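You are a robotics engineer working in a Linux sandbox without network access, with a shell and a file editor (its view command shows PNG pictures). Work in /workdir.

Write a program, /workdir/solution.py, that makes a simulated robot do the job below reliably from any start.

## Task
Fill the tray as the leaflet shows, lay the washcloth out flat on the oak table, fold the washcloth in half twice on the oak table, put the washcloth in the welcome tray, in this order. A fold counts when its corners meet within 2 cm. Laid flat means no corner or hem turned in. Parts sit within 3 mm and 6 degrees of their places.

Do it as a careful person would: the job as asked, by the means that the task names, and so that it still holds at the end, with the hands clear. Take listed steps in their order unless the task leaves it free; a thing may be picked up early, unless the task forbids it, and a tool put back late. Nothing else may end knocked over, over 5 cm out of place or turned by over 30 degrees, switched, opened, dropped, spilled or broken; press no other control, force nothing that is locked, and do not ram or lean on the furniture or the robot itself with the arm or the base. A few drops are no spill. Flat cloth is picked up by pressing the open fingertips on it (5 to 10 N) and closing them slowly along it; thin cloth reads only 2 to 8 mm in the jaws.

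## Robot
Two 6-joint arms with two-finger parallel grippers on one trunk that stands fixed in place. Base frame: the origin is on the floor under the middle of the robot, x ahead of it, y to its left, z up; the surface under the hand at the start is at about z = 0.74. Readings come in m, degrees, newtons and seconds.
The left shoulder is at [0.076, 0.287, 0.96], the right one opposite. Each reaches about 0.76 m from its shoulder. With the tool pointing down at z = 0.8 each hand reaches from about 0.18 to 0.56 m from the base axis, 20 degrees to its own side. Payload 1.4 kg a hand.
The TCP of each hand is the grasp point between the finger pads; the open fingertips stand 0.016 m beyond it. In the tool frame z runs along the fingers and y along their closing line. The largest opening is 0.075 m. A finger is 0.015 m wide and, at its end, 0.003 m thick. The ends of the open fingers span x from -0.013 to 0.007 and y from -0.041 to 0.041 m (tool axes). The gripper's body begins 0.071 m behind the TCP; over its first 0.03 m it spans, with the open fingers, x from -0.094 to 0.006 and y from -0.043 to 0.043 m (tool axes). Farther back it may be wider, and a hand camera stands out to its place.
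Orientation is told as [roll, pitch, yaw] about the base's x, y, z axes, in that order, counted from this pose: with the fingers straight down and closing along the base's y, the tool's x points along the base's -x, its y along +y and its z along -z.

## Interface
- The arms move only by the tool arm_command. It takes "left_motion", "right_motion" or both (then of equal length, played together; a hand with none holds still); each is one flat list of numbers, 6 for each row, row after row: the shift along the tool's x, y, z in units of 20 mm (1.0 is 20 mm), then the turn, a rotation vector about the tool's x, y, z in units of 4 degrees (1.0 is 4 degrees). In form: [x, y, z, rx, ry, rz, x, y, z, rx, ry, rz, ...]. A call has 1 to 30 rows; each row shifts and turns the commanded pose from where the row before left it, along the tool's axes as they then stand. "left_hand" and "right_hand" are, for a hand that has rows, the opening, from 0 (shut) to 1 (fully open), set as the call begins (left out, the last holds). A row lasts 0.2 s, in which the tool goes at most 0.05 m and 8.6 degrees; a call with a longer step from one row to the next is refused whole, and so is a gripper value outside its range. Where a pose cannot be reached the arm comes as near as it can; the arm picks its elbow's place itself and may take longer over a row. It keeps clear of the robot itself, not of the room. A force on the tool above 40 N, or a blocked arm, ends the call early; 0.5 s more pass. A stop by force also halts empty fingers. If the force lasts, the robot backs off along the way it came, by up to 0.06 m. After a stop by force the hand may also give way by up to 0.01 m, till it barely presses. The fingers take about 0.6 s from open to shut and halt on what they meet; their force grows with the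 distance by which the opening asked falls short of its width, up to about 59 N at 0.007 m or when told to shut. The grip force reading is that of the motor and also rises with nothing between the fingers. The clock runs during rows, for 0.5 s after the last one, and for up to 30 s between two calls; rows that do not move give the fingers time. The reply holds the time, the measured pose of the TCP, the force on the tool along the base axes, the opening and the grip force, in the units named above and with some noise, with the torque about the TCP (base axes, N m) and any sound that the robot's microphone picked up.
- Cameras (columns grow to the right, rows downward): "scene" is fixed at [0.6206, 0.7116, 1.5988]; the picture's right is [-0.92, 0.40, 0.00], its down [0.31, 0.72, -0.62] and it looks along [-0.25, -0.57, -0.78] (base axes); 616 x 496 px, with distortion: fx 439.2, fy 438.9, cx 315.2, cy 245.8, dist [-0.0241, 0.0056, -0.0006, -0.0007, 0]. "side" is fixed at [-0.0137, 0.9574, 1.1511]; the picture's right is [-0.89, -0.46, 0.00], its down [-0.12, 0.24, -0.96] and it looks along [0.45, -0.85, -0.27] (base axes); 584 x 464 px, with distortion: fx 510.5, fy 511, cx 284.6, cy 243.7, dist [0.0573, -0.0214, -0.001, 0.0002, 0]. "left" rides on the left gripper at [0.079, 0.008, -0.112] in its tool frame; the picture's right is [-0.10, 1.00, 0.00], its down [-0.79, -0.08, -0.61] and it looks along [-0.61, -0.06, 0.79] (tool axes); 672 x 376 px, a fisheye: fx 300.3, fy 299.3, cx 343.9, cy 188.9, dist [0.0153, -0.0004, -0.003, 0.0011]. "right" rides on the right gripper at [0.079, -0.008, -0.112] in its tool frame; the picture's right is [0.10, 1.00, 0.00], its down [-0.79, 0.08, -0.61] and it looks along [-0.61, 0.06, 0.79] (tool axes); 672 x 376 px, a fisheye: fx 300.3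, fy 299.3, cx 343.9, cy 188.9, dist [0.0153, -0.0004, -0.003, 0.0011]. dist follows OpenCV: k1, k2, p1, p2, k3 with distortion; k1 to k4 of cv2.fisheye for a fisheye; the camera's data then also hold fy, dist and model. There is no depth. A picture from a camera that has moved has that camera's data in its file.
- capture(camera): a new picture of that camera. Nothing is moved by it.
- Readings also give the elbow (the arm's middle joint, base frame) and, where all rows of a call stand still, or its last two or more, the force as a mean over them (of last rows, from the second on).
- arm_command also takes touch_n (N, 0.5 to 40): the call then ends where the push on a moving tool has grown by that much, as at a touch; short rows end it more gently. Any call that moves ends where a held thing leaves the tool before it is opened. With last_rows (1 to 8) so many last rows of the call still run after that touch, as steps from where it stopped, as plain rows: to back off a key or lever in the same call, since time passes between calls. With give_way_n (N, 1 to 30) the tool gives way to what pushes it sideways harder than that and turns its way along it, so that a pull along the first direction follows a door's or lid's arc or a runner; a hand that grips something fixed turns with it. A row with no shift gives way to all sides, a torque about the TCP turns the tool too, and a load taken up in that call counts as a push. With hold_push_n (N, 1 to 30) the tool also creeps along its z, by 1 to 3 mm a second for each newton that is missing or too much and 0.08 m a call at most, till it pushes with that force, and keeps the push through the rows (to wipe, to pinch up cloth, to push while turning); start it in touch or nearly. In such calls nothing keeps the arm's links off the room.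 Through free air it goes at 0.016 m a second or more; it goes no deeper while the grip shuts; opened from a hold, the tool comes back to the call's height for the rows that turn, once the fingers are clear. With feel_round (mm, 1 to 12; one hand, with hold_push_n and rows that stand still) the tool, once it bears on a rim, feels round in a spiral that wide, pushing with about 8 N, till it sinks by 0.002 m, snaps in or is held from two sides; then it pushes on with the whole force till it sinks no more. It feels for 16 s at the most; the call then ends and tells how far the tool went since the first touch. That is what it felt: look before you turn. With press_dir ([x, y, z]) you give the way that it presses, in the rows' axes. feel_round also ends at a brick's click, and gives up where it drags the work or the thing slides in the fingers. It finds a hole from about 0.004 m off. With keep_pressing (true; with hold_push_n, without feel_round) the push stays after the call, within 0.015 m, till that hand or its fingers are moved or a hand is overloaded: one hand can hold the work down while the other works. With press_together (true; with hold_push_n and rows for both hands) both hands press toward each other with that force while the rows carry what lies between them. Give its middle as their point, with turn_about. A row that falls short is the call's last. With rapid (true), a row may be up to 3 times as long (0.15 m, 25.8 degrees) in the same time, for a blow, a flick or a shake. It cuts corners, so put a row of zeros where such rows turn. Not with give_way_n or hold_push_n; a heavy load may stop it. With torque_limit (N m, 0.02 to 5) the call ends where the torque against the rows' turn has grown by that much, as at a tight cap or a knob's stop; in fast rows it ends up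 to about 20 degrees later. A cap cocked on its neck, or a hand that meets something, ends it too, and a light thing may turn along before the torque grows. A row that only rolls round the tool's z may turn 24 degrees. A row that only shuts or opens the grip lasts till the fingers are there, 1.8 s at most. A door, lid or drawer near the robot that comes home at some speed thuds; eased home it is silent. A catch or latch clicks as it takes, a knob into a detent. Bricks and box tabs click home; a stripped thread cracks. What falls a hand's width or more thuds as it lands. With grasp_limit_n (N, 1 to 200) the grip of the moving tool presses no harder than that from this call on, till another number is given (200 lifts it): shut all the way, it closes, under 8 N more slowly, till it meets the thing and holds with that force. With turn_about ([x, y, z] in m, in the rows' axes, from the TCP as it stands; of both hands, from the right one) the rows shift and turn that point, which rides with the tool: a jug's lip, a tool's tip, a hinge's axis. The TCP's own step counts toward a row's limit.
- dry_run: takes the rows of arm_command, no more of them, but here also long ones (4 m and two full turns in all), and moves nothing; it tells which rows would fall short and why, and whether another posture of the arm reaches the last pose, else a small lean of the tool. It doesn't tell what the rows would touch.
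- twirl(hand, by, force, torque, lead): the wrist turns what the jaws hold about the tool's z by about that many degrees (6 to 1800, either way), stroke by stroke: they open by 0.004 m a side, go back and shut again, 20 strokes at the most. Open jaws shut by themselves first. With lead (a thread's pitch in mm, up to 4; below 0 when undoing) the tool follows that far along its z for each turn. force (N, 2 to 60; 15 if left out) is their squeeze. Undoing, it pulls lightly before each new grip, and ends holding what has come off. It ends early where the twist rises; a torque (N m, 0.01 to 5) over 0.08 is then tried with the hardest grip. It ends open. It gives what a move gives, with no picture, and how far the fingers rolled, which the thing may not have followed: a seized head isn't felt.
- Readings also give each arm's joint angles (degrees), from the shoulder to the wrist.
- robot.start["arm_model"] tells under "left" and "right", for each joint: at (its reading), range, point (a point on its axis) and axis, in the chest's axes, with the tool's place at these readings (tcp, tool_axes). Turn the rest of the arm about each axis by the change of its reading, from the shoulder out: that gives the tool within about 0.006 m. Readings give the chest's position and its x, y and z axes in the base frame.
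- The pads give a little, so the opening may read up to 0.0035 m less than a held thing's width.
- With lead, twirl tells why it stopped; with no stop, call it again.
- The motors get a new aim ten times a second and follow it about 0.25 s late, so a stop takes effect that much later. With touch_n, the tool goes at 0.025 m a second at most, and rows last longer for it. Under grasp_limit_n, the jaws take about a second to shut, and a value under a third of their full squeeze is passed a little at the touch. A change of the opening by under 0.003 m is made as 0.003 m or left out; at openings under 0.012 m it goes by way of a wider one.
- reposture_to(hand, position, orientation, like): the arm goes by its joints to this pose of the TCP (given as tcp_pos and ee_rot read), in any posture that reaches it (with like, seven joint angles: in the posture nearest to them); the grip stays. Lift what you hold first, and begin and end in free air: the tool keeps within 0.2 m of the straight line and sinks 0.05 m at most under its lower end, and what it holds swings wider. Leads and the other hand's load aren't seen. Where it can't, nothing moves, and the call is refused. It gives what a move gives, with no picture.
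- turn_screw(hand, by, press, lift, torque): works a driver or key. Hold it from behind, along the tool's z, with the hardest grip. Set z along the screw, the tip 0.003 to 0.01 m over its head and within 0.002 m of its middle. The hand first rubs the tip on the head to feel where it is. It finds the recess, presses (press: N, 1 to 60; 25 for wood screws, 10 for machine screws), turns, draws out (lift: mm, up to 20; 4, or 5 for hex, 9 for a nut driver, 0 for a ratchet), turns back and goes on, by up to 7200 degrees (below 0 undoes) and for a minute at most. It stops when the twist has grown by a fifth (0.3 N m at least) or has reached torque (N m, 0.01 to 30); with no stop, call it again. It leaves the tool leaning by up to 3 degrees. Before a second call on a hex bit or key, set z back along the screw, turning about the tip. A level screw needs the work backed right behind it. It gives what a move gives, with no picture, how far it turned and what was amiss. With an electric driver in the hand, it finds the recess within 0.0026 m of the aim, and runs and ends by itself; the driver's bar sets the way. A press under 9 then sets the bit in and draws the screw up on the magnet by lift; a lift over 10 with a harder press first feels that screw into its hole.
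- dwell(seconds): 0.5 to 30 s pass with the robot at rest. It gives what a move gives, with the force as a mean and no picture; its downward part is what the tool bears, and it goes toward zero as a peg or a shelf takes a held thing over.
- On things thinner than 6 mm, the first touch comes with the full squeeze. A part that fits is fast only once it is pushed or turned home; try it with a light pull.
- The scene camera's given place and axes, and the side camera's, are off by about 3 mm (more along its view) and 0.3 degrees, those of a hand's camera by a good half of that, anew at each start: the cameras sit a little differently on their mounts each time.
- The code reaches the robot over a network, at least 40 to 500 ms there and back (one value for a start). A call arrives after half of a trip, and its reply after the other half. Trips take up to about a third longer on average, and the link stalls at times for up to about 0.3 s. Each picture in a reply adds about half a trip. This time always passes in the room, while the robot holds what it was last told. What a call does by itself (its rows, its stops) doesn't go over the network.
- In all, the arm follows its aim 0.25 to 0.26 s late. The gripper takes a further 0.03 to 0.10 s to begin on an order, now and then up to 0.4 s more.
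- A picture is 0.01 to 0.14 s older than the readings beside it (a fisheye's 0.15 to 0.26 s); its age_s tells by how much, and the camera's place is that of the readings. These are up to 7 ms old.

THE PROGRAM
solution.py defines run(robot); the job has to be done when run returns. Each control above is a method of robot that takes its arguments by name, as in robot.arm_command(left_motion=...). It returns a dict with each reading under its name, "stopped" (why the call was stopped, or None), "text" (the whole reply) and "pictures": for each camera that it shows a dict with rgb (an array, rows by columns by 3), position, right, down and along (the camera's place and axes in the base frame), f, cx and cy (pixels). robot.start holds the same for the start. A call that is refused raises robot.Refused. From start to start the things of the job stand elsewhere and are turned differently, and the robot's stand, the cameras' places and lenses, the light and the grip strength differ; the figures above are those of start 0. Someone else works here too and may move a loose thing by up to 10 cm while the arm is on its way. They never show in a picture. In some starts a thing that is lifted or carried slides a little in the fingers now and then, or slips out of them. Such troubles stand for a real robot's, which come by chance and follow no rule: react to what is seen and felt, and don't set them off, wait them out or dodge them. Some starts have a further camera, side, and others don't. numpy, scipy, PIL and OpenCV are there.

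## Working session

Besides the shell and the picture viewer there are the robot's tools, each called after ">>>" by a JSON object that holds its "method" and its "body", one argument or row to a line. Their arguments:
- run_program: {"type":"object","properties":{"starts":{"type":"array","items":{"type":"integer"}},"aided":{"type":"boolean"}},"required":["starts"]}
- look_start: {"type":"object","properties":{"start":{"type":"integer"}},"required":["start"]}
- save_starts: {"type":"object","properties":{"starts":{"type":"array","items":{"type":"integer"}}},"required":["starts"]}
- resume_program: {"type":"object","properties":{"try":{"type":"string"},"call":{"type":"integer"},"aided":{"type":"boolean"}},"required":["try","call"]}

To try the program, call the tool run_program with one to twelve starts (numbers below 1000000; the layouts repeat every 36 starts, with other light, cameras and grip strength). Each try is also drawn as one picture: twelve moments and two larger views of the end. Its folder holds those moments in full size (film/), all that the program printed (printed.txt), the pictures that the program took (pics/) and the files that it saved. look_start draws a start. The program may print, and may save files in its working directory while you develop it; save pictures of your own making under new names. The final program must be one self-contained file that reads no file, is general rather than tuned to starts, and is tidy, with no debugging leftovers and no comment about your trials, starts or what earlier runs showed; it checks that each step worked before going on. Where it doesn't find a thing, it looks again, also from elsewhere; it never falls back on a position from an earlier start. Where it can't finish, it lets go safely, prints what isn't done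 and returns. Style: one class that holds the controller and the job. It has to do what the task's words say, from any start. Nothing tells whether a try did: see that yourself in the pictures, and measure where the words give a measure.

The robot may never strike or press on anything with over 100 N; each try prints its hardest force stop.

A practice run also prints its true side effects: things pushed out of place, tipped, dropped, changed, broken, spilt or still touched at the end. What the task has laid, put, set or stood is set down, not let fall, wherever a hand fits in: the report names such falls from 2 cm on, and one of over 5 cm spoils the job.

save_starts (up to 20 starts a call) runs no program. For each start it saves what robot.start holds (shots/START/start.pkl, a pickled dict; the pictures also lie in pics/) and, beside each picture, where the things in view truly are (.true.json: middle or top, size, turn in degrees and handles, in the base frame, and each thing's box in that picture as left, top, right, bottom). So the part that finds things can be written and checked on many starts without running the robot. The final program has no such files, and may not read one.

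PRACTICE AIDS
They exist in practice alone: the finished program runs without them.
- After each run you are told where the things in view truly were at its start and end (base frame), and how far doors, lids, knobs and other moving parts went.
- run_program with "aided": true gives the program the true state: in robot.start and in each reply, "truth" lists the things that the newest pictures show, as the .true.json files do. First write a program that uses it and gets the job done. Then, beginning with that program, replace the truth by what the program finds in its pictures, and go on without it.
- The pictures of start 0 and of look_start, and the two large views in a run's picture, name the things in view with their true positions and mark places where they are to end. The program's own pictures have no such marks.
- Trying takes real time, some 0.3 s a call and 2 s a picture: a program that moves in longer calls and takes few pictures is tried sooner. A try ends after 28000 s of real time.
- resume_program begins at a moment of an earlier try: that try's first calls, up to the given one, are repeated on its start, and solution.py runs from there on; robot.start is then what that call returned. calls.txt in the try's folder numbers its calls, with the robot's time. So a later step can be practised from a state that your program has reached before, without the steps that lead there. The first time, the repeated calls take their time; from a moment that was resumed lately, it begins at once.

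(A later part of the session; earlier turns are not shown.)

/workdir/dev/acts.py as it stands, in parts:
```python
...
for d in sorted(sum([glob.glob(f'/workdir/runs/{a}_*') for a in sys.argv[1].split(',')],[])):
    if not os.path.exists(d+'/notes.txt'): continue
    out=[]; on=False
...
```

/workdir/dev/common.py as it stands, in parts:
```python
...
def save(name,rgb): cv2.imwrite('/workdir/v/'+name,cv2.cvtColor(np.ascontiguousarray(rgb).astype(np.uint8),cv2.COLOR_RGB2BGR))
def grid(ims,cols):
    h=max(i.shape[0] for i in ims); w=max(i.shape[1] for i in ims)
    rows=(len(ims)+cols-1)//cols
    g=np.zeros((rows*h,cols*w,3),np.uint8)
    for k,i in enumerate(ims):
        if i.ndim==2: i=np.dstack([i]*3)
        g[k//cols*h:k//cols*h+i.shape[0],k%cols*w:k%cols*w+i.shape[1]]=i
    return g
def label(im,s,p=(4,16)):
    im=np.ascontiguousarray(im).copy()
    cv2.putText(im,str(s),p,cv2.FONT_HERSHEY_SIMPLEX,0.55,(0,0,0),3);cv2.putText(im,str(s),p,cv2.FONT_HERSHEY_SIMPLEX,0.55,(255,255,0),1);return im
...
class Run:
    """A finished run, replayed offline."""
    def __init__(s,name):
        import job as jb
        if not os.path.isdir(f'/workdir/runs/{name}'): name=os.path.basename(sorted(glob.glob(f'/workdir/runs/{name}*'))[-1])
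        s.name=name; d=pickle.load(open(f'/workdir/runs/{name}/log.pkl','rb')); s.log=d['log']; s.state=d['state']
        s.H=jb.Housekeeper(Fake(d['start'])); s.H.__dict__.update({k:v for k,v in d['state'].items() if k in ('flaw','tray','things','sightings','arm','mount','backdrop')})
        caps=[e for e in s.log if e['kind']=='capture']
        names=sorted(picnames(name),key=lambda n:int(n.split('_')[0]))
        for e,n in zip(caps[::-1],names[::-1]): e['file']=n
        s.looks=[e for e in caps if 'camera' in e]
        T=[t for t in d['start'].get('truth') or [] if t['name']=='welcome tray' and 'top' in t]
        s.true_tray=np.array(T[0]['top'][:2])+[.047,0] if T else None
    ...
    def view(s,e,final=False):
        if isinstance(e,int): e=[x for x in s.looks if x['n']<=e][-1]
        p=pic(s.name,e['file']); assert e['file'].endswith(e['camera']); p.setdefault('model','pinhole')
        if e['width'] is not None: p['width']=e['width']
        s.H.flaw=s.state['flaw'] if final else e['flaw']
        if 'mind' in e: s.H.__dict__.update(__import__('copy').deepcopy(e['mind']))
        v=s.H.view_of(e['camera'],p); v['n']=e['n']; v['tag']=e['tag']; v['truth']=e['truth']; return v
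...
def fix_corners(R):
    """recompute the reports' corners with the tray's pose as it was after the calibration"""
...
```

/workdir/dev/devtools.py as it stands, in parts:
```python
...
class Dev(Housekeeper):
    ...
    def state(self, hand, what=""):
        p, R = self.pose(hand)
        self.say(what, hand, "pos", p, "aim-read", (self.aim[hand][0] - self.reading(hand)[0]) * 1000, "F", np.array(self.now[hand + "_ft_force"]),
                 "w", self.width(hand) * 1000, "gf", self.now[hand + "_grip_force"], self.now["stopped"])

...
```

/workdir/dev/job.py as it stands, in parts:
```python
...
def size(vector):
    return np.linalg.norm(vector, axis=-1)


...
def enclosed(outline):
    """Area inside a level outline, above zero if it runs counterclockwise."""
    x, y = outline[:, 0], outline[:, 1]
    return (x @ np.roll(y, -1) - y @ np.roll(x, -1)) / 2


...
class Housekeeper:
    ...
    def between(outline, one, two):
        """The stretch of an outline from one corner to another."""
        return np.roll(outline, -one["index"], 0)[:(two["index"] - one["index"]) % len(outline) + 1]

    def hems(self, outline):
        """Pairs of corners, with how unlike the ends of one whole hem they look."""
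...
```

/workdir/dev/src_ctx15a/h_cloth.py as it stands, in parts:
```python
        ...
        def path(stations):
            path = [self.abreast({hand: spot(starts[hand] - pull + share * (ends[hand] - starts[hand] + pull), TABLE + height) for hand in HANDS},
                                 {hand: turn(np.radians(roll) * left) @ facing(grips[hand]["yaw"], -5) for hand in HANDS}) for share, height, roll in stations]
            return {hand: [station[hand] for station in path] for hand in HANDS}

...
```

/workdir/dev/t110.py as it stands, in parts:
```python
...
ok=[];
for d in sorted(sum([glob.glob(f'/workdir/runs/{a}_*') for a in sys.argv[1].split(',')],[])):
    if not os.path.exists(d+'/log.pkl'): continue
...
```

```bash
cd /workdir/dev; python3 - <<'E'
from common import *
R=Run('060_start18')
for e in R.log[42:]:
    r=e.get('reply') or {}
    print(e['n'],e['kind'],[k for k in e['args']],r.get('stopped'),r.get('right_tcp_pos'),r.get('right_gripper_width'),r.get('left_tcp_pos'))
ims=[label(R.view(e)['rgb'],e['n']) for e in R.looks if e['n']>=41]
save('a.png',grid(ims,3))
E
cat src/c_sight.py
```

```text
43 arm_command ['right_motion'] None [0.6234, -0.2792, 0.7607] 0.0238 [0.2519, 0.5016, 1.02]
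44 arm_command ['grasp_limit_n', 'right_hand', 'right_motion'] None [0.6259, -0.2789, 0.7609] 0.0053 [0.2519, 0.5016, 1.02]
45 capture ['camera'] None None None None
46 arm_command ['right_motion'] None [0.6212, -0.2781, 0.7865] 0.0053 [0.2519, 0.5016, 1.02]
47 arm_command ['right_motion'] None [0.6242, -0.2776, 0.8722] 0.0053 [0.2519, 0.5016, 1.0201]
48 arm_command ['right_motion'] stopped in row 11 (right hand): the held thing left the tool; the commanded pose is now the measured one [0.3288, -0.2107, 0.8756] 0.0 [0.2518, 0.5017, 1.0201]
49 reposture_to ['hand', 'position', 'orientation', 'like'] None [0.3288, -0.2102, 0.8753] 0.0 [0.2522, 0.5014, 1.02]
50 arm_command ['right_hand', 'right_motion'] None [0.5999, -0.2558, 0.8827] 0.075 [0.2522, 0.5014, 1.02]
51 capture ['camera'] None None None None
52 arm_command ['right_hand', 'right_motion'] None [0.5703, -0.3806, 0.9471] 0.075 [0.2522, 0.5014, 1.02]
53 capture ['camera'] None None None None
54 arm_command ['right_hand', 'right_motion'] None [0.6644, -0.2788, 0.9558] 0.075 [0.2522, 0.5014, 1.02]
55 capture ['camera'] None None None None

    # ------------------------------------------------------------------ cameras

    @staticmethod
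    def given_axes(picture):
        return Rotation.from_matrix(np.array([picture["right"], picture["down"], picture["along"]]).T).as_matrix()

    def camera_pose(self, hand, place, axes):
        offset, facing_axes = self.mount[hand]
        return place + axes @ offset, axes @ facing_axes

    def view_of(self, camera, picture):
        """A picture with its camera's true pose and a mask of the pixels that show the room."""
        view = dict(picture, camera=camera, place=np.array(picture["position"]), axes=self.given_axes(picture))
        view["free"] = np.ones(picture["rgb"].shape[:2], bool)
        if camera in HANDS:
            offset, facing_axes = self.mount[camera]
            tool_axes = view["axes"] @ facing_axes.T
            view["q"] = self.solve(camera, view["place"] - tool_axes @ offset, tool_axes)
            view["tool"] = self.true_pose(camera, view["q"])
            view["place"], view["axes"] = self.camera_pose(camera, *view["tool"])
            view["free"] = self.free_pixels(camera, view.setdefault("width", self.width(camera)))
        return view

    def look(self, camera):
        return self.view_of(camera, self.robot.capture(camera=camera)["pictures"][camera])

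    def free_pixels(self, hand, width):
        """Pixels of a hand's camera that lie inside its lens circle and beside its gripper."""
        lens = self.robot.start["pictures"][hand]
        view = dict(lens, place=self.mount[hand][0], axes=self.mount[hand][1])
        free = np.zeros(lens["rgb"].shape[:2], np.uint8)
        cv2.circle(free, (int(lens["cx"]), int(lens["cy"])), 322, 1, -1)
        blade = np.array([[0.007, 0.004, 0.014], [0.009, 0.008, -0.02], [0.010, 0.026, -0.06], [0.010, 0.029, -0.072],
                          [-0.07, 0.02, -0.072], [-0.07, 0, -0.07], [-0.02, 0, 0], [-0.007, 0, 0.016], [0.005, 0, 0.017]])
        for side in (-1, 1):
            outline = self.project(view, (blade + [0, width / 2, 0]) * [1, side, 1])
            cv2.fillPoly(free, [np.round(outline).astype(np.int32)], 0)
        cv2.rectangle(free, (150, 272), (550, free.shape[0]), 0, -1)
        return cv2.erode(free, np.ones((9, 9), np.uint8)) > 0

    @staticmethod
    def project(view, points):
        """Pixels of points in the room."""
        local = (np.asarray(points, float) - view["place"]) @ view["axes"]
        x, y, z, k = local[..., 0], local[..., 1], local[..., 2], view["dist"]
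        if view["model"] == "fisheye":
            r = np.hypot(x, y) + 1e-12
            angle = np.arctan2(r, z)
            a2 = angle * angle
            scale = angle * (1 + a2 * (k[0] + a2 * (k[1] + a2 * (k[2] + a2 * k[3])))) / r
            x, y = x * scale, y * scale
        else:
            x, y = x / np.maximum(z, 1e-3), y / np.maximum(z, 1e-3)
            r2 = np.minimum(x * x + y * y, 2)
            scale = 1 + r2 * (k[0] + r2 * (k[1] + r2 * k[4]))
            x, y = (x * scale + 2 * k[2] * x * y + k[3] * (r2 + 2 * x * x),
                    y * scale + k[2] * (r2 + 2 * y * y) + 2 * k[3] * x * y)
        return np.stack([view["f"] * x + view["cx"], view["fy"] * y + view["cy"]], -1)

    @staticmethod
    def rays(view, pixels):
        """Unit directions in the room of pixels."""
        flat = np.asarray(pixels, float).reshape(-1, 1, 2)
        lens = np.array([[view["f"], 0, view["cx"]], [0, view["fy"], view["cy"]], [0, 0, 1]])
        undo = cv2.fisheye.undistortPoints if view["model"] == "fisheye" else cv2.undistortPoints
        plane = undo(flat, lens, np.array(view["dist"], float))[:, 0]
        return (unit(np.c_[plane, np.ones(len(plane))]) @ view["axes"].T).reshape(np.shape(pixels)[:-1] + (3,))

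    def on_level(self, view, pixels, z):
        """Points at height z that pixels show."""
        rays = self.rays(view, pixels)
        return view["place"] + rays * ((z - view["place"][2]) / np.minimum(rays[..., 2:], -1e-3))

    @staticmethod
    def sample(image, pixels):
        """Interpolated values of an image at pixels of any shape; zero outside it."""
        shape = pixels.shape[:-1]
        flat = pixels.reshape(-1, 2).astype(np.float32)
        grid = np.resize(flat, (-(-len(flat) // 1024), 1024, 2))
        values = cv2.remap(image.astype(np.float32, copy=False), grid, None, cv2.INTER_LINEAR)
        return values.reshape((-1,) + image.shape[2:])[:len(flat)].reshape(shape + image.shape[2:])

    @staticmethod
    def clear(view, pixels):
        """Which of these pixels show the room."""
        limit = np.array(view["free"].shape[::-1]) - 1
        column, row = np.moveaxis(np.clip(np.round(pixels), 0, limit).astype(int), -1, 0)
        return view["free"][row, column] & ((pixels >= 0) & (pixels <= limit)).all(-1)

    @staticmethod
    def level_grid(low, high, z, cell):
        """Points of a level raster; the first index runs along x, the second along y."""
        x, y = np.meshgrid(np.arange(low[0], high[0], cell), np.arange(low[1], high[1], cell), indexing="ij")
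        return np.stack([x, y, np.full_like(x, z)], -1)

    def tints(self, view):
        """Per pixel: redness, blueness and brightness, as logarithms relative to the oak."""
        if "tints" not in view:
            log = np.log(cv2.GaussianBlur(view["rgb"].astype(np.float32), (0, 0), 0.7) + 6)
            tints = np.dstack([log[..., 0] - log[..., 1], log[..., 2] - log[..., 1], log[..., 1]])
            pixels = self.project(view, self.level_grid((0.25, -0.45), (0.7, 0.6), TABLE, 0.01))
            found = self.sample(tints, pixels)[self.clear(view, pixels)]
            oak = found[(abs(found[:, 0] - 0.17) < 0.17) & (abs(found[:, 1] + 0.32) < 0.2) & (found[:, 2] > 4)]
            known = self.oak.setdefault(view["camera"], [])
            if len(oak) > 100:
                known.append(np.median(oak[oak[:, 2] >= np.percentile(oak[:, 2], 40)], 0))
            view["tints"] = tints - np.median(known or [(0.17, -0.3, 5.2)], 0).astype(np.float32)
        return view["tints"]

    # ------------------------------------------------------------------ the tray, and the arms' flaws

    def tray_points(self, local, tray=None):
        """Points of the tray's frame in the room."""
        x, y, yaw = self.tray if tray is None else tray
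        return np.asarray(local, float) @ turn([0, 0, yaw]).T + [x, y, TABLE]

    def tray_local(self, points):
        """Points of the room in the tray's frame."""
        return (points - self.tray_points([0, 0, 0])) @ turn([0, 0, self.tray[2]])

    @staticmethod
    def tray_edges():
        """Points on the edges of the tray's top, their directions off the top, and which are its outline."""
        points, normals, outer = [], [], []
        for (middle, half_x, half_y), sign, step in (((0, 0.1497, 0.1046), 1, 0.006), (BAY, -1, 0.006), (RECESS, -1, 0.004)):
            for nx, ny in ((1, 0), (-1, 0), (0, 1), (0, -1)):
                run = half_y if nx else half_x
                for t in np.linspace(0.004 - run, run - 0.004, int(2 * run / step)):
                    points.append([middle + nx * half_x + abs(ny) * t, ny * half_y + abs(nx) * t, TRAY_TOP])
                    normals.append([sign * nx, sign * ny, 0])
                    outer.append(sign > 0)
        for y, out in itertools.product(HOLE_Y, toward(np.arange(24) * 15.0)):
            points.append(HOLE_R * out + [HOLE_X, y, TRAY_TOP])
            normals.append(-out)
            outer.append(False)
        return np.array(points), np.array(normals, float), np.array(outer)

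    @staticmethod
    def slopes(view, blur):
        """Gradients of brightness and of redness, relative to the local level."""
        image = cv2.GaussianBlur(view["rgb"].astype(np.float32), (0, 0), blur)
        level = cv2.GaussianBlur(image, (0, 0), 6) + 8
        slope = np.stack([cv2.Sobel(image, cv2.CV_32F, 1, 0), cv2.Sobel(image, cv2.CV_32F, 0, 1)], -2) / (8 * level[..., None, :])
        return [slope @ np.float32(mix) * view["free"][..., None] for mix in ([0.4, 0.45, 0.15], [1.3, -1.7, -0.1])]

    def edge_pixels(self, view, points, normals, tangents):
        """Pixels of edge points and the unit normals of those edges in the picture."""
        pixels = self.project(view, points)
        along = self.project(view, points + 1e-3 * tangents) - pixels
        across = unit(along[:, ::-1] * [1, -1])
        off = self.project(view, points + 1e-3 * normals) - pixels
        return pixels, across * np.sign((off * across).sum(1))[:, None]

    @staticmethod
    def peaks(response, offsets):
        """Offset and strength of the best ridge in each column; strength 0 where it lies at an end."""
        best = (response * np.exp(-0.5 * (offsets[:, None] / offsets[-1]) ** 2)).argmax(0)
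        height = response[best, np.arange(response.shape[1])]
        weight = np.clip(response - 0.6 * height, 0, None) * (abs(offsets[:, None] - offsets[best]) <= 1.5)
        inside = (best > 0) & (best < len(offsets) - 1)
        return (weight * offsets[:, None]).sum(0) / (weight.sum(0) + 1e-9), height * inside

    def fit_to_tray(self, view, search=0.0, leeway=(0.015, 0.1)):
        """The camera pose under which the tray's edges match the picture, or None.

        search is how many degrees to hunt around first; leeway is the trust in the given pose (m, rad).
        """
        local, normals, outer = self.tray_edges()
        points, normals = self.tray_points(local), normals @ turn([0, 0, self.tray[2]]).T
        tangents = np.cross(normals, UP)
        against_table = outer & (((view["place"] - points) * normals).sum(1) < 0.01)
        fit = dict(view)

        def response(slopes, pixels, across):
            bright, red = (-(self.sample(slope, pixels) * across).sum(-1) for slope in slopes)
            return np.where(against_table, red, bright)

        if search:
            slopes, best = self.slopes(view, 2.0), -np.inf
            angles = np.radians(np.arange(-search, search + 0.1, 0.5))
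            for roll in np.radians(np.arange(-(search // 3), search // 3 + 1) * 2):
                trial = dict(view, axes=view["axes"] @ turn([0, 0, roll]))
                pixels, across = self.edge_pixels(trial, points, normals, tangents)
                du, dv = ((self.project(dict(trial, axes=trial["axes"] @ turn(d)), points) - pixels) / 0.01
                          for d in ([0.01, 0, 0], [0, 0.01, 0]))
                shifted = pixels + angles[:, None, None, None] * du + angles[:, None, None] * dv
                score = np.tanh(response(slopes, shifted, across) / 0.05).sum(-1)
                if score.max() > best:
                    i, j = np.unravel_index(score.argmax(), score.shape)
                    best, fit["axes"] = score.max(), trial["axes"] @ turn([angles[i], angles[j], 0])
        slopes = self.slopes(view, 0.8)
        prior = np.diag(np.repeat(leeway, 3) ** -2.0)
        for reach in (7, 5, 4, 3, 2.5, 2, 2):
            pixels, across = self.edge_pixels(fit, points, normals, tangents)
            offsets = np.arange(-reach, reach + 0.01, 0.25)
            miss, strength = self.peaks(response(slopes, pixels + offsets[:, None, None] * across, across), offsets)
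            seen = self.clear(view, pixels)
            usable = seen & (strength > 0.025)
            effect = np.stack([((self.project(dict(fit, place=fit["place"] + d[:3], axes=turn(d[3:]) @ fit["axes"]), points)
                                 - pixels) * across).sum(1) / 1e-4 for d in np.eye(6) * 1e-4], 1)
            drift = np.r_[fit["place"] - view["place"], twist(fit["axes"] @ view["axes"].T)]
            weight = usable * 2.0
            for _ in range(6):
                information = effect.T @ (effect * weight[:, None])
                change = np.linalg.solve(information + prior, effect.T @ (weight * miss) - prior @ drift)
                rest = miss - effect @ change
                weight = 2 * usable / (1 + (4 * rest / reach) ** 2)
            fit["place"], fit["axes"] = fit["place"] + change[:3], turn(change[3:]) @ fit["axes"]
        fit["information"], fit["matched"], fit["seen"] = information, (usable & (abs(rest) < 1)).sum(), seen.sum()
        return fit if fit["matched"] > max(70, 0.45 * fit["seen"]) else None

    def spot_tray(self, view):
        """Rough x, y and yaw of the tray from its colour and its dark holes, or None."""
        cell = 0.005
        grid = self.level_grid((0.1, -0.65), (0.85, 0.35), TABLE + TRAY_TOP, cell)
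        pixels = self.project(view, grid)
        red, blue, bright = np.moveaxis(self.sample(self.tints(view), pixels), -1, 0)
        seen = self.clear(view, pixels)
        teak = (red > 0.16) & (red < 0.62) & (blue < -0.03) & (bright > -1.7)
        oak = (abs(red) < 0.1) & (abs(blue) < 0.15) & (bright > -0.6)
        x, y = np.meshgrid(np.arange(-44, 45) * cell, np.arange(-44, 45) * cell, indexing="ij")
        best = (0.3, None)
        for yaw in np.radians(np.arange(-30, 31, 3)):
            beyond = np.maximum(abs(x * np.cos(yaw) + y * np.sin(yaw)) - TRAY_HALF[0], abs(y * np.cos(yaw) - x * np.sin(yaw)) - TRAY_HALF[1])
            inside, ring = np.float32(beyond < 0), np.float32((beyond > 0.005) & (beyond < 0.035))
            score = (cv2.filter2D(np.float32(teak & seen) - np.float32(oak & seen), -1, inside / inside.sum())
                     + cv2.filter2D(np.float32(oak & seen) - np.float32(teak & seen), -1, 0.5 * ring / ring.sum()))
            if score.max() > best[0]:
                best = score.max(), np.r_[grid.reshape(-1, 3)[score.argmax(), :2], yaw]
        return best[1]

    def learn_from(self, view, search=0.0):
        """Fit a hand's picture to the tray and keep it for the calibration."""
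        fit = self.fit_to_tray(view, search)
        if fit is not None:
            spread = 4 * np.linalg.inv(fit["information"] + np.eye(6)) + np.diag([0.0005] * 3 + [0.0012] * 3) ** 2
            frame = turn([0, 0, self.tray[2]])
            self.sightings.append(dict(
                hand=view["camera"], q=view["q"], place=frame.T @ (fit["place"] - self.tray_points([0, 0, 0])),
                axes=frame.T @ fit["axes"], weight=np.linalg.cholesky(np.linalg.inv(spread)).T))
        return fit

    def calibrate(self):
        """The flaws of both arms and the tray's pose that best explain all sightings of the tray."""
        count = len(FLAW_MEAN)
        groups = {hand: {key: np.array([s[key] for s in self.sightings if s["hand"] == hand])
                         for key in ("q", "place", "axes", "weight")} for hand in HANDS}

        def residuals(x):
            parts = [x[3:]]
            for k, (hand, group) in enumerate(groups.items()):
                if len(group["q"]):
                    flaw = FLAW_MEAN + FLAW_SPREAD * x[3 + k * count:3 + (k + 1) * count]
                    place, axes = self.camera_pose(hand, *self.true_pose(hand, group["q"], flaw))
                    seen_axes = turn([0, 0, x[2]]) @ group["axes"]
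                    miss = np.c_[self.tray_points(group["place"], x[:3]) - place, twist(seen_axes @ axes.transpose(0, 2, 1))]
                    parts.append((group["weight"] @ miss[..., None]).ravel())
            return np.concatenate(parts)

        start = np.concatenate([self.tray] + [(self.flaw[hand] - FLAW_MEAN) / FLAW_SPREAD for hand in HANDS])
        scale = np.r_[0.005, 0.005, 0.01, np.ones(2 * count)]
        x = optimize.least_squares(residuals, start, x_scale=scale, loss="soft_l1", f_scale=2.5, max_nfev=12).x
        self.tray = x[:3]
        for k, hand in enumerate(HANDS):
            self.flaw[hand] = FLAW_MEAN + FLAW_SPREAD * x[3 + k * count:3 + (k + 1) * count]
```

View /workdir/v/a.png

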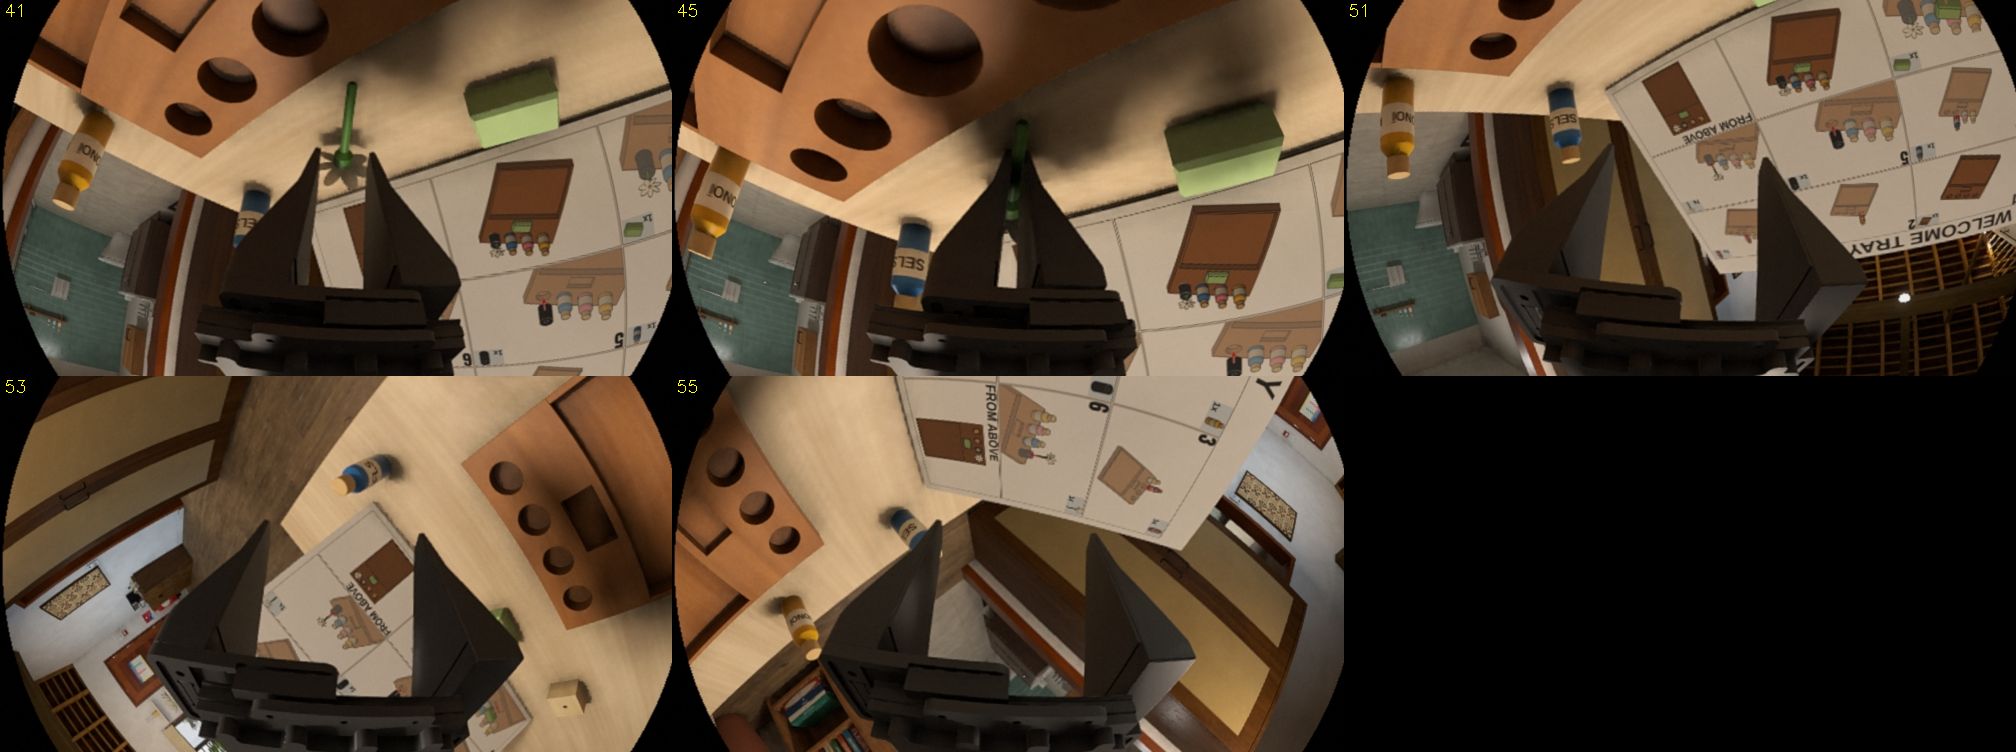

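```bash
cd /workdir/dev; cat src/f_find.py
```

```text
    # ------------------------------------------------------------------ finding the parts

    def likeness(self, view, name):
        """Per pixel, from 0 to 1: how much it has the colour of a thing."""
        if view.get("sought") != name:
            red, blue, bright = np.moveaxis(self.tints(view), -1, 0)
            off_wood = red + blue
            if name == "yellow flask":
                like = ramp(-off_wood, 0.12, 0.3) * ramp(red, 0.05, 0.15)
            elif name == "pink flask":
                like = ramp(off_wood, 0.18, 0.38) * ramp(red - blue, 0, 0.15) * ramp(blue, -0.25, -0.1)
            elif name == "blue flask":
                like = ramp(blue - red, 0.25, 0.45) * ramp(off_wood, 0.35, 0.25) * ramp(bright, -0.1, -0.4)
            elif name == "soap":
                like = ramp(-off_wood, 0.07, 0.18) * ramp(red, 0.08, 0)
            elif name == "flower":
                like = ramp(-off_wood, 0.15, 0.35) * ramp(red, -0.05, -0.2)
            elif name == "cloth":
                like = ramp(off_wood, 0.3, 0.5) * ramp(blue - red, 0.05, 0.2) * ramp(blue, 0.25, 0.4)
            elif name == "vase":
                around = cv2.morphologyEx(bright, cv2.MORPH_CLOSE, np.ones((91, 91), np.uint8))
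                like = ramp(around - bright, 0.35, 0.7) * ramp(red, 0.25, 0.15) * ramp(abs(off_wood), 0.3, 0.2) * ramp(blue - red, 0.55, 0.4)
            else:
                like = ramp(abs(off_wood), 0.25, 0.15) * ramp(abs(red), 0.3, 0.2)
            view.update(sought=name, likeness=np.float32(like))
        return view["likeness"]

    def pinholes(self, view):
        """Per pixel, from 0 to 1: how much it is a small dark hole in a lighter face."""
        bright = np.ascontiguousarray(self.tints(view)[..., 2])
        lines = [np.ones((1, 15)), np.ones((15, 1)), np.eye(11), np.eye(11)[::-1]]
        around = np.min([cv2.morphologyEx(bright, cv2.MORPH_CLOSE, np.uint8(line)) for line in lines], 0)
        return cv2.dilate(np.float32(ramp(around - bright, 0.15, 0.6)), np.ones((5, 5), np.uint8))

    def mark(self, view, name, place, axes, reach):
        """A part's mark: its point, the shift in pixels at which a picture shows it, and how it stands out (-inf if out of sight)."""
        height, radius, tint = PARTS[name]["mark"]
        point = place + height * axes[:, 2]
        sight = unit(view["place"] - point)
        if sight @ axes[:, 2] < 0.15 or not self.in_sight(view, point[None])[0]:
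            return point, np.zeros(2), -np.inf
        circle = radius * toward(np.arange(12) * 30.0)[:, :2] @ np.linalg.svd([sight if name == "flower" else axes[:, 2]])[2][1:]
        marks = np.linspace(-reach, reach, 2 * int(min(2 * reach, 16)) + 1)
        shifts = np.stack(np.meshgrid(marks, marks), -1).reshape(-1, 1, 2)
        inner, outer = (self.sample(self.tints(view), self.project(view, point + ring) + shifts)
                        for ring in (np.concatenate([0.2 * circle[::3], 0.6 * circle]), 1.5 * circle))
        depth = np.partition(outer[..., tint], 2, axis=1)[:, 2] - inner[..., tint].mean(1)
        if name == "flower":
            depth *= 2 * ramp(np.median(inner[..., 2], 1) - outer[..., 2].max(1), -0.7, -0.45)
        weight = np.clip(depth - 0.6 * depth.max(), 1e-9, None) * (size(shifts[:, 0] - shifts[depth.argmax()]) < 5)
        return point, weight @ shifts[:, 0] / weight.sum(), depth.max()

    def outline(self, view, name, place, axes):
        """Where a part's tinted surface ends in a picture: points, outward normals and lengths; and its facets."""
        part = PARTS[name]
        points = place + part["mesh"] @ axes.T
        pixels = self.project(view, points)
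        after, beside = np.roll(points, -1, 1), np.roll(pixels, -1, 1)
        one, two = beside[1:] - pixels[:-1], pixels[1:] - beside[:-1]
        area = (one[..., 1] * two[..., 0] - one[..., 0] * two[..., 1]) / 2
        shown = np.int8((area > 0) & part["tinted"][:, None])
        rings, sides = np.diff(np.pad(shown, ((1, 1), (0, 0))), axis=0), np.roll(shown, 1, 1) - shown
        middles = np.concatenate([((points + after) / 2)[rings != 0], ((points[:-1] + points[1:]) / 2)[sides != 0]])
        along = np.concatenate([((beside - pixels) * rings[..., None])[rings != 0],
                                ((pixels[1:] - pixels[:-1]) * sides[..., None])[sides != 0]])
        facets = ((points[:-1] + after[1:]) / 2)[shown > 0]
        lengths, areas = size(along), area[shown > 0]
        if part["crown"] is not None and (view["place"] - place) @ axes[:, 2] > part["crown"][0, 2]:
            cover = np.zeros(view["free"].shape, np.float32)
            cv2.fillConvexPoly(cover, cv2.convexHull(np.int32(self.project(view, place + part["crown"] @ axes.T))), 1)
            lengths = lengths * (1 - self.sample(cover, self.project(view, middles)))
            areas = areas * (1 - self.sample(cover, self.project(view, facets)))
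        return middles, unit(along[:, ::-1] * [-1, 1]), lengths * self.in_sight(view, middles), facets, areas * self.in_sight(view, facets)

    def in_sight(self, view, points):
        """Which points are in a picture's free pixels and neither behind the tray nor inside the seated vase."""
        rays = view["place"] - points
        rise = (TABLE + TRAY_TOP - points[:, 2:]) / np.maximum(rays[:, 2:], 1e-3)
        local = self.tray_local(points + rise * rays)
        over_tray = (abs(local[:, :2]) < TRAY_HALF).all(1) & ~(abs(local[:, :2] - (BAY[0], 0)) < BAY[1:]).all(1)
        hidden = over_tray & (rise[:, 0] > 0)
        if "vase" in self.seated:
            within = points - self.seat("vase")[0]
            hidden |= (size(within[:, :2]) < 0.012) & (within[:, 2] < VASE_HEIGHT - 0.0005)
        return self.clear(view, self.project(view, points)) & ~hidden

    def steps(self, view, name, pixels, normals, reach):
        """How far along the normals a part's edge lies from these pixels, and how clear it is."""
        if "smooth" not in view:
            view["smooth"] = cv2.GaussianBlur(view["rgb"].astype(np.float32), (0, 0), 0.7)
        offsets = np.linspace(-reach, reach, 25)
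        half = max(0.75, reach / 6)
        inner, outer = (pixels + (offsets + shift)[:, None, None] * normals for shift in (-half, half))
        colours = [self.sample(view["smooth"], side) for side in (inner, outer)]
        response = size(colours[0] - colours[1]) / (size(colours[0] + colours[1]).mean(0) / 2 + 20)
        mix = PARTS[name]["mix"]
        if mix is not None:
            fall = (self.sample(self.tints(view), inner) - self.sample(self.tints(view), outer)) @ np.float32(mix)
            response = np.sqrt(response * np.clip(fall, 0, None))
            if reach > 3:
                response *= 0.2 + 0.8 * self.sample(self.likeness(view, name), inner - 1.5 * normals)
        return self.peaks(response, offsets)

    def evidence(self, view, name, place, axes, reach):
        """Points of a part's outline and mark, directions in the picture, how far off they show, their sizes and clearness."""
        points, normals, lengths = self.outline(view, name, place, axes)[:3]
        miss = strength = np.zeros(len(points))
        if lengths.sum() > 10:
            miss, strength = self.steps(view, name, self.project(view, points), normals, reach)
        rows = [(points, normals, miss, np.minimum(lengths, 8), ramp(strength, 0.02, 0.08))]
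        if PARTS[name]["mark"]:
            point, shift, depth = self.mark(view, name, place, axes, reach)
            if np.isfinite(depth):
                rows.append(([point] * 2, np.eye(2), shift, np.full(2, 6 / size(point - view["place"])), np.full(2, ramp(depth, 0.2, MARKED))))
        return [np.concatenate(column) for column in zip(*rows)]

    def fit_part(self, views, name, place, axes, leeway, reaches=(10, 6, 4, 2.5, 2)):
        """The pose near a guess at which a part's outline matches the pictures, and how well it does (0 to 1).

        leeway holds, as columns, the shifts and turns by which the guess may be off.
        """
        pivot = PARTS[name]["balls"][:, :3].mean(0)
        middle, first, moved = place + axes @ pivot, axes, np.zeros(leeway.shape[1])
        if not views:
            return place, axes, 0.0
        for reach in reaches:
            rows = []
            for view in views:
                points, normals, miss, lengths, clear = self.evidence(view, name, place, axes, reach)
                shifts = leeway[:3].T[:, None] + np.cross(leeway[3:].T[:, None], points - place - axes @ pivot)
                effect = ((self.project(view, points + 0.01 * shifts) - self.project(view, points)) * normals).sum(-1).T / 0.01
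                rows.append((effect, miss, lengths, lengths * clear))
            effect, miss, lengths, weight = (np.concatenate(column) for column in zip(*rows))
            trust = weight
            for _ in range(4):
                change = np.linalg.solve(effect.T @ (effect * trust[:, None] / 8) + np.eye(len(moved)), effect.T @ (trust * miss / 8) - moved)
                rest = miss - effect @ change
                trust = weight / (1 + (3 * rest / reach) ** 2)
            moved += change
            axes = turn(leeway[3:] @ moved) @ first
            place = middle + leeway[:3] @ moved - axes @ pivot
        alike, whole = self.coverage(views, name, place, axes) + (18, 30)
        return place, axes, float(weight @ ramp(abs(rest), 1.6, 0.8) / max(lengths.sum(), 40) * ramp(alike / whole, 0.1, 0.6))

    def coverage(self, views, name, place, axes):
        """How many of the pixels that a part would cover have its colour, and how many it would cover."""
        counts = np.zeros(2)
        for view in views:
            facets, areas = self.outline(view, name, place, axes)[3:]
            if len(facets):
                counts += areas @ self.sample(self.likeness(view, name), self.project(view, facets)), areas.sum()
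        return counts

    @staticmethod
    def resting(name, axes, shift=0.01, settle=0.0):
        """The leeway of a part that rests on a level face; settle lets it sink, rise and lean."""
        spins = PARTS[name]["square"] or abs(axes[2, 2]) < 0.9
        return np.diag([shift, shift, 0.0007 + settle, 0.005 + 15 * settle, 0.005 + 15 * settle, 0.3 * spins + 1e-6])

    def floor(self, xy):
        """Height of the table, the tray's top or the bay's floor at a spot."""
        local = self.tray_local(spot(xy, TABLE))
        if (abs(local[:2] - (BAY[0], 0)) < BAY[1:]).all():
            return TABLE + BAY_FLOOR
        return TABLE + TRAY_TOP * (abs(local[:2]) < TRAY_HALF).all()

    @staticmethod
    def attitudes(name, fallen):
        """The axes with which a part may rest."""
        upright = [turn(np.radians(yaw) * UP) for yaw in (range(0, 90 if name == "block" else 180, 22) if PARTS[name]["square"] else [0])]
        if name == "soap":
            return upright + [axes @ turn([np.pi / 2, 0, 0]) for axes in upright * fallen]
        lean = turn([0, np.radians(75 if name == "flower" else 90), 0])
        lies = name == "flower" or fallen and name != "block"
        upright += [turn([np.pi, 0, 0])] * (fallen and name == "flower")
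        return upright + [turn(np.radians(yaw) * UP) @ lean for yaw in range(0, 360 * lies, 15 if name == "flower" else 30)]

    def candidates(self, views, name, count=3):
        """Spots on the table at which the pictures agree in showing the colour of a part."""
        cell = 0.005
        heights = {"vase": (0.022, 0.036), "flower": (0.012,), "soap": (0.016,), "block": (0.028,)}.get(name, (0.012, 0.053))
        grid = self.level_grid((0.15, -0.6), (0.82, 0.42), TABLE, cell)
        votes, seen = np.zeros((2, len(heights)) + grid.shape[:2])
        for view, (k, height) in itertools.product(views, enumerate(heights)):
            pixels = self.project(view, grid + height * UP)
            like = self.pinholes(view) if name == "block" else self.likeness(view, name)
            weight = self.clear(view, pixels) * np.minimum(1, 0.35 / size(grid - view["place"])) ** 2
            found = self.sample(cv2.GaussianBlur(like, (0, 0), 1.5), pixels)
            if name != "block":
                found = ndimage.gaussian_filter(found, 0.8) - ndimage.uniform_filter(found, 17)
            votes[k] += weight * found
            seen[k] += weight
        score = (votes / (seen + 0.15)).mean(0)
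        if name == "block":
            score *= (abs(self.tray_local(grid)[..., :2]) > TRAY_HALF).any(-1)
        score *= grid[..., 0] < self.backdrop
        for other in self.things.keys() & {"soap"} - {name}:
            score *= size((grid - self.middle(other))[..., :2]) > 0.03
        spots = []
        for _ in range(count):
            best = grid.reshape(-1, 3)[score.argmax()]
            if score.max() > 0.04:
                spots.append(best)
            score[size(grid - best) < 0.04] = 0
        return spots

    def open_end(self, views, place, axes):
        """The vase's pose, turned over if the pictures show its bore at the other end, and whether they show the bore."""
        poses = [(place, axes), (place + VASE_HEIGHT * axes[:, 2], axes * [1, -1, -1])]
        depths = [max(self.mark(view, "vase", *pose, 6)[2] for view in views) for pose in poses]
        if max(depths) > MARKED:
            return *poses[np.argmax(depths)], True
        return *poses[int(np.isfinite(depths[0]))], False

    def head_end(self, views, place, axes):
        """The flower's pose, turned end for end if it then accounts for more of the green in the pictures."""
        middle, swing = place + 0.0335 * axes[:, 2], turn(np.pi * (UP if abs(axes[2, 2]) < 0.9 else axes[:, 0]))
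        other, leeway = swing @ axes, self.resting("flower", axes)
        poses = [(place, axes)] + [self.fit_part(views, "flower", middle + swing @ (place - middle) + shift * spot(other[:, 2], 0), other, leeway)[:2]
                                   for shift in (-0.015, 0, 0.015)]
        gains = np.array([self.coverage(views, "flower", *pose) @ (2, -1) for pose in poses])
        return poses[gains.argmax() if gains.max() > gains[0] + 20 else 0]

    def find(self, views, name, fallen=False, clues=()):
        """The best pose of a part in these pictures, at a clue or elsewhere, with its match; None if nothing is like it."""
        part, found = PARTS[name], []
        pivot = part["balls"][:, :3].mean(0)
        for guess in self.candidates(views, name, 6 if name in ("vase", "block") else 3) + [spot(clue, TABLE) for clue in clues]:
            showing = [view for view in views if self.in_sight(view, guess + np.array([[0, 0, 0.03]]))[0]]
            showing = sorted(showing, key=lambda view: size(view["place"] - guess))[:4]
            trials = []
            for axes in self.attitudes(name, fallen) * bool(showing):
                mesh = part["mesh"] @ axes.T
                tinted = mesh[:-1][part["tinted"]].mean((0, 1))
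                place = spot(guess - tinted, self.floor(guess) - mesh[..., 2].min())
                trials.append(self.fit_part(showing[:2], name, place, axes, self.resting(name, axes), (14, 8, 4)))
            for place, axes, _ in sorted(trials, key=lambda trial: -trial[2])[:3] * 4:
                spin = turn(self.dice.normal(0, 0.25) * UP)
                place, axes = place + axes @ pivot - spin @ axes @ pivot + spot(self.dice.normal(0, 0.008, 2), 0), spin @ axes
                trials.append(self.fit_part(showing[:2], name, place, axes, self.resting(name, axes), (14, 8, 4)))
            for place, axes, _ in sorted(trials, key=lambda trial: -trial[2])[:3]:
                place, axes, _ = self.fit_part(showing, name, place, axes, self.resting(name, axes), (6, 4, 2.5, 2))
                if name == "flower":
                    place, axes = self.head_end(showing, place, axes)
                matches = [self.fit_part([view], name, place, axes, self.resting(name, axes) / 5, (4, 2.5, 2))[2] for view in showing]
                match = np.mean(sorted(matches)[-3:])
                if name == "block":
                    match *= 0.3 + 0.7 * ramp(max(self.mark(view, name, place, axes, 4)[2] for view in showing), 0.2, MARKED)
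                if name == "vase":
                    place, axes, sure = self.open_end(showing, place, axes)
                    match *= 1 if sure else 0.6 if fallen else 0.3
                found.append((place, axes, match * (0.85 if name == "soap" and abs(axes[2, 2]) < 0.9 else 1)))
        return max(found, key=lambda trial: trial[2], default=None)
```

```bash
cd /workdir/dev; cat > t111.py <<'E'
import sys
from common import *
import job as jb
rows=[]
for d in sorted(sum([glob.glob(f'/workdir/runs/{a}_*') for a in sys.argv[1].split(',')],[])):
    if not os.path.exists(d+'/log.pkl'): continue
    R=Run(os.path.basename(d)); H=R.H; fix_corners(R); H.site=R.state['site']; H.edge=R.state['edge']
    notes=open(d+'/notes.txt').read().splitlines()
    for e in R.log:
        if e.get('report')=='seen':
            O=e['outline']; share=jb.enclosed(O)/jb.CLOTH**2; C=e['corners']
            if not .4<share<.88: continue
            pc=[l.split('hems ')[1].split() for l in notes if l.startswith('[%d '%e['n']) and 'hems' in l]
            s=''
            for k,(c,a,b) in enumerate(H.hems(O)[:4]):
                da,db=(jb.size((C-t['point'])[:,:2]) for t in (a,b))
                true=da.min()<.022 and db.min()<.022 and (da.argmin()-db.argmin())%2==1
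                dbl=sum(np.sort(x)[1]<.05 for x in (da,db))
                s+=' %s%.1f(%d)'%('*' if true and not dbl else '+' if true else ' ',c,len(H.between(O,a,b))*2)
            print(R.name.replace('_start',' '),e['n'],'%d'%(share*100),s,'|',' '.join(pc[0][:4]) if pc else '')
E
python3 t111.py 049,059,060
```

```text
049 0 431 43  *2.0(296)  3.7(332)  4.5(220)  6.5(204) | 2.1/1.7 3.8/4.1 4.5/2.4 6.5/4.4
049 1 308 41  +1.9(298) +2.1(274)  5.1(330)  6.0(410) | 2.0/4.0 2.2/4.8 5.1/6.1 6.1/7.7
049 1 329 63  *1.0(288) *1.1(288) *3.5(234) *4.4(220) | 1.2/6.0 2.7/0.1 4.7/7.1 5.0/6.5
049 11 402 59  *1.9(290)  4.1(252)  4.4(224)  5.2(240) | 2.0/4.0 5.3/4.7 5.4/5.8 5.6/3.5
049 11 427 65  *1.8(278)  1.8(300)  2.9(304)  4.6(240) | 1.9/6.3 3.3/0.5 4.6/0.6 5.0/6.2
049 11 453 66  *0.8(296) *2.4(284)  3.8(312)  4.1(196) | 1.2/5.6 4.4/0.9 4.5/5.2 5.7/0.8
049 11 505 48   3.8(238)  4.0(228)  4.2(324)  4.7(218) | 4.1/4.2 4.2/5.0 6.1/7.9 5.7/5.4
049 11 528 54   1.9(310)  2.5(230) *2.8(258)  4.8(374) | 2.2/0.4 3.2/4.6 3.7/5.0 5.6/4.9
049 11 550 53   2.3(296)  2.9(232) *4.0(246)  4.2(388) | 3.2/4.4 5.7/0.5 6.1/5.5 6.6/5.5
049 11 617 46  *1.2(296) *1.8(278)  5.3(438)  8.9(572) | 1.2/2.4 2.1/0.8 6.5/5.6 10.5/1.9
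049 11 637 83  *0.8(288) *1.3(286)  2.7(310)  2.7(240) | 1.0/4.8 2.2/0.9 4.3/3.6 4.2/4.5
049 13 503 56  *0.6(292)  2.3(346)  3.5(320)  6.7(188) | 0.7/6.5 2.4/4.9 3.6/0.3 6.9/2.7
049 14 378 44  +1.9(294) +2.5(272)  4.8(416)  9.7(564) | 2.2/99.0 2.6/2.0 5.1/99.0 10.0/99.0
049 14 394 45  +1.3(294) +2.0(270)  4.3(416)  9.0(562) | 2.9/3.7 3.9/1.8 4.3/6.3 9.0/3.4
049 14 417 46  +1.9(282) +2.1(276)  4.9(432)  10.1(556) | 2.2/6.9 3.7/0.9 6.5/4.7 11.8/2.1
049 14 460 66  *0.7(290)  4.1(328)  4.7(194)  5.5(222) | 1.1/6.4 4.6/3.2 4.9/6.3 6.3/1.5
049 16 398 79  *1.7(288)  3.6(318)  3.8(278)  4.1(258) | 1.8/6.0 3.8/5.7 3.9/0.7 4.2/3.7
049 16 422 59  *1.2(296)  2.6(234)  4.1(194) *5.2(200) | 1.4/4.1 2.7/2.5 4.4/99.0 5.5/99.0
049 16 463 49   2.1(328) *2.3(258)  4.1(336)  9.8(584) | 2.4/5.9 3.7/5.3 5.6/0.1 11.6/5.6
049 16 484 71   2.2(314) *2.6(300) *2.8(284)  4.3(194) | 2.5/2.1 2.8/4.2 3.5/4.5 4.7/99.0
049 16 512 71  *1.6(288)  2.0(312) *2.8(264)  4.8(192) | 3.5/4.6 3.9/6.2 5.3/0.5 7.0/99.0
049 7 421 66  *1.0(298)  3.0(228)  4.0(252) *4.7(240) | 1.2/3.6 3.1/99.0 4.3/1.1 5.0/4.6
059 0 231 41   3.9(240)  4.1(388)  4.3(334)  4.9(186) | 4.2/4.5 5.0/0.9 5.0/0.2 4.9/99.0
059 0 250 73  *2.1(282)  2.1(294)  2.5(228) *3.3(256) | 2.6/0.3 2.3/6.5 3.5/4.8 3.5/4.2
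059 16 56 76  *1.0(298) *2.1(268)  2.5(236)  2.5(276) | 1.1/3.9 2.1/3.5 4.0/4.5 4.1/0.8
059 16 198 40  *1.8(282)  4.7(366) *5.6(192)  6.2(194) | 2.1/8.0 5.0/0.4 5.7/4.0 6.6/99.0
060 17 291 48  *1.5(292)  3.8(362)  4.3(246)  6.6(146) | 1.5/7.9 3.9/6.9 4.4/1.6 6.6/99.0
060 19 301 78   2.6(278) *2.6(284)  3.7(238) *3.8(266) | 2.7/0.4 2.7/5.7 3.8/4.6 3.8/5.1
060 19 323 86  *1.1(298) *1.2(296)  2.1(290)  3.1(222) | 1.4/5.2 1.5/4.9 3.8/1.0 4.7/4.6
060 21 351 48  +2.1(290) +2.1(292)  4.0(318)  6.2(404) | 2.2/0.9 2.1/99.0 4.1/3.0 6.2/99.0
060 21 373 50  +1.1(288) +1.3(292)  4.2(432)  9.7(578) | 1.3/2.8 1.6/0.3 4.4/6.1 9.8/1.9
060 21 453 47  +1.2(296) +2.7(266)  4.2(420)  10.1(560) | 1.8/3.2 3.6/0.9 4.5/6.3 10.9/2.2
060 21 475 44   3.1(320)  4.1(248)  5.2(452)  11.9(566) | 3.4/0.7 4.5/4.8 6.1/5.0 12.1/2.1
060 21 570 66  *1.2(294) *1.5(310)  2.8(340)  5.0(342) | 1.4/1.9 2.3/0.6 2.9/4.1 6.1/99.0
060 21 593 76  *1.3(284) *1.5(288)  2.2(316)  3.6(204) | 2.1/3.5 2.9/0.3 3.2/6.6 5.6/5.8
060 21 615 74  *1.8(278)  1.8(318) *1.9(266)  3.4(206) | 3.8/4.1 2.4/7.0 2.3/1.1 4.0/5.9
060 21 639 73  *1.4(280)  1.7(312) *1.8(258)  3.3(204) | 2.5/3.6 2.2/7.1 3.3/1.5 4.6/5.7
060 23 443 48  +1.2(292)  1.5(304)  4.4(148)  5.4(426) | 1.2/3.8 1.5/0.1 4.4/99.0 5.4/4.5
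060 23 460 48   1.1(308) +1.2(294)  4.6(142)  4.7(144) | 1.2/0.1 1.3/4.0 4.7/99.0 4.8/99.0
060 23 485 48   1.8(288) +3.5(304)  5.4(136)  6.2(444) | 3.6/0.0 3.8/3.8 6.3/4.8 6.7/99.0
060 23 504 48   0.8(292)  2.5(296)  4.6(136)  5.3(426) | 2.7/0.0 2.7/3.6 5.5/0.5 5.4/4.7
060 23 521 49   1.1(304)  2.4(298)  5.0(134)  5.7(442) | 2.9/3.6 2.9/0.0 5.7/4.6 6.3/99.0
060 23 653 51  *1.7(300) *4.1(234)  4.2(278)  4.9(380) | 1.9/4.1 6.3/6.9 7.8/0.3 8.5/0.4
060 24 292 72  *1.9(278)  3.9(258) *4.4(286)  4.9(250) | 2.0/6.2 4.0/6.1 6.0/0.8 6.4/0.5
060 24 314 78  *0.9(288) *1.1(290)  2.1(238)  2.2(284) | 1.2/7.9 2.2/0.8 2.5/6.8 3.8/5.7
060 24 334 72  *1.1(292)  1.3(296)  2.4(234)  3.4(208) | 1.4/6.4 1.4/6.2 2.7/0.7 3.6/7.3
060 24 356 70   1.6(294) *2.2(284)  2.6(244)  4.4(198) | 2.1/5.9 2.6/6.7 3.2/0.8 4.8/7.6
060 24 377 68   1.2(302)  2.7(208) *3.0(290)  4.2(244) | 1.3/6.0 3.4/7.7 3.2/7.6 4.2/0.9
060 24 413 79  *1.2(296) *3.4(228)  8.4(522)  9.4(542) | 1.6/6.6 4.0/1.0 8.8/6.1 10.3/7.8
060 26 301 77  *1.1(298)  2.7(290)  3.2(228)  3.7(312) | 1.1/3.6 4.1/8.0 4.3/0.2 4.8/3.6
060 29 313 71  *1.5(296) *2.2(288) *2.6(240)  3.8(218) | 1.7/5.2 2.3/4.1 2.9/1.2 4.0/5.4
060 29 335 78  *1.6(294) *1.8(300) *2.2(272) *4.5(244) | 1.8/7.1 1.9/0.6 2.5/4.2 4.5/99.0
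060 29 359 79  *1.2(284) *1.7(284)  1.9(272)  3.2(256) | 1.5/0.4 1.8/5.8 2.5/5.0 3.5/3.7
060 31 320 78  *1.2(296) *1.5(300)  4.0(238)  4.2(286) | 1.2/5.3 1.6/6.6 5.5/2.9 5.7/0.1
060 33 273 53  *1.2(294) *2.4(282)  5.9(448)  9.5(574) | 1.2/1.2 2.5/99.0 6.0/99.0 9.5/99.0
```

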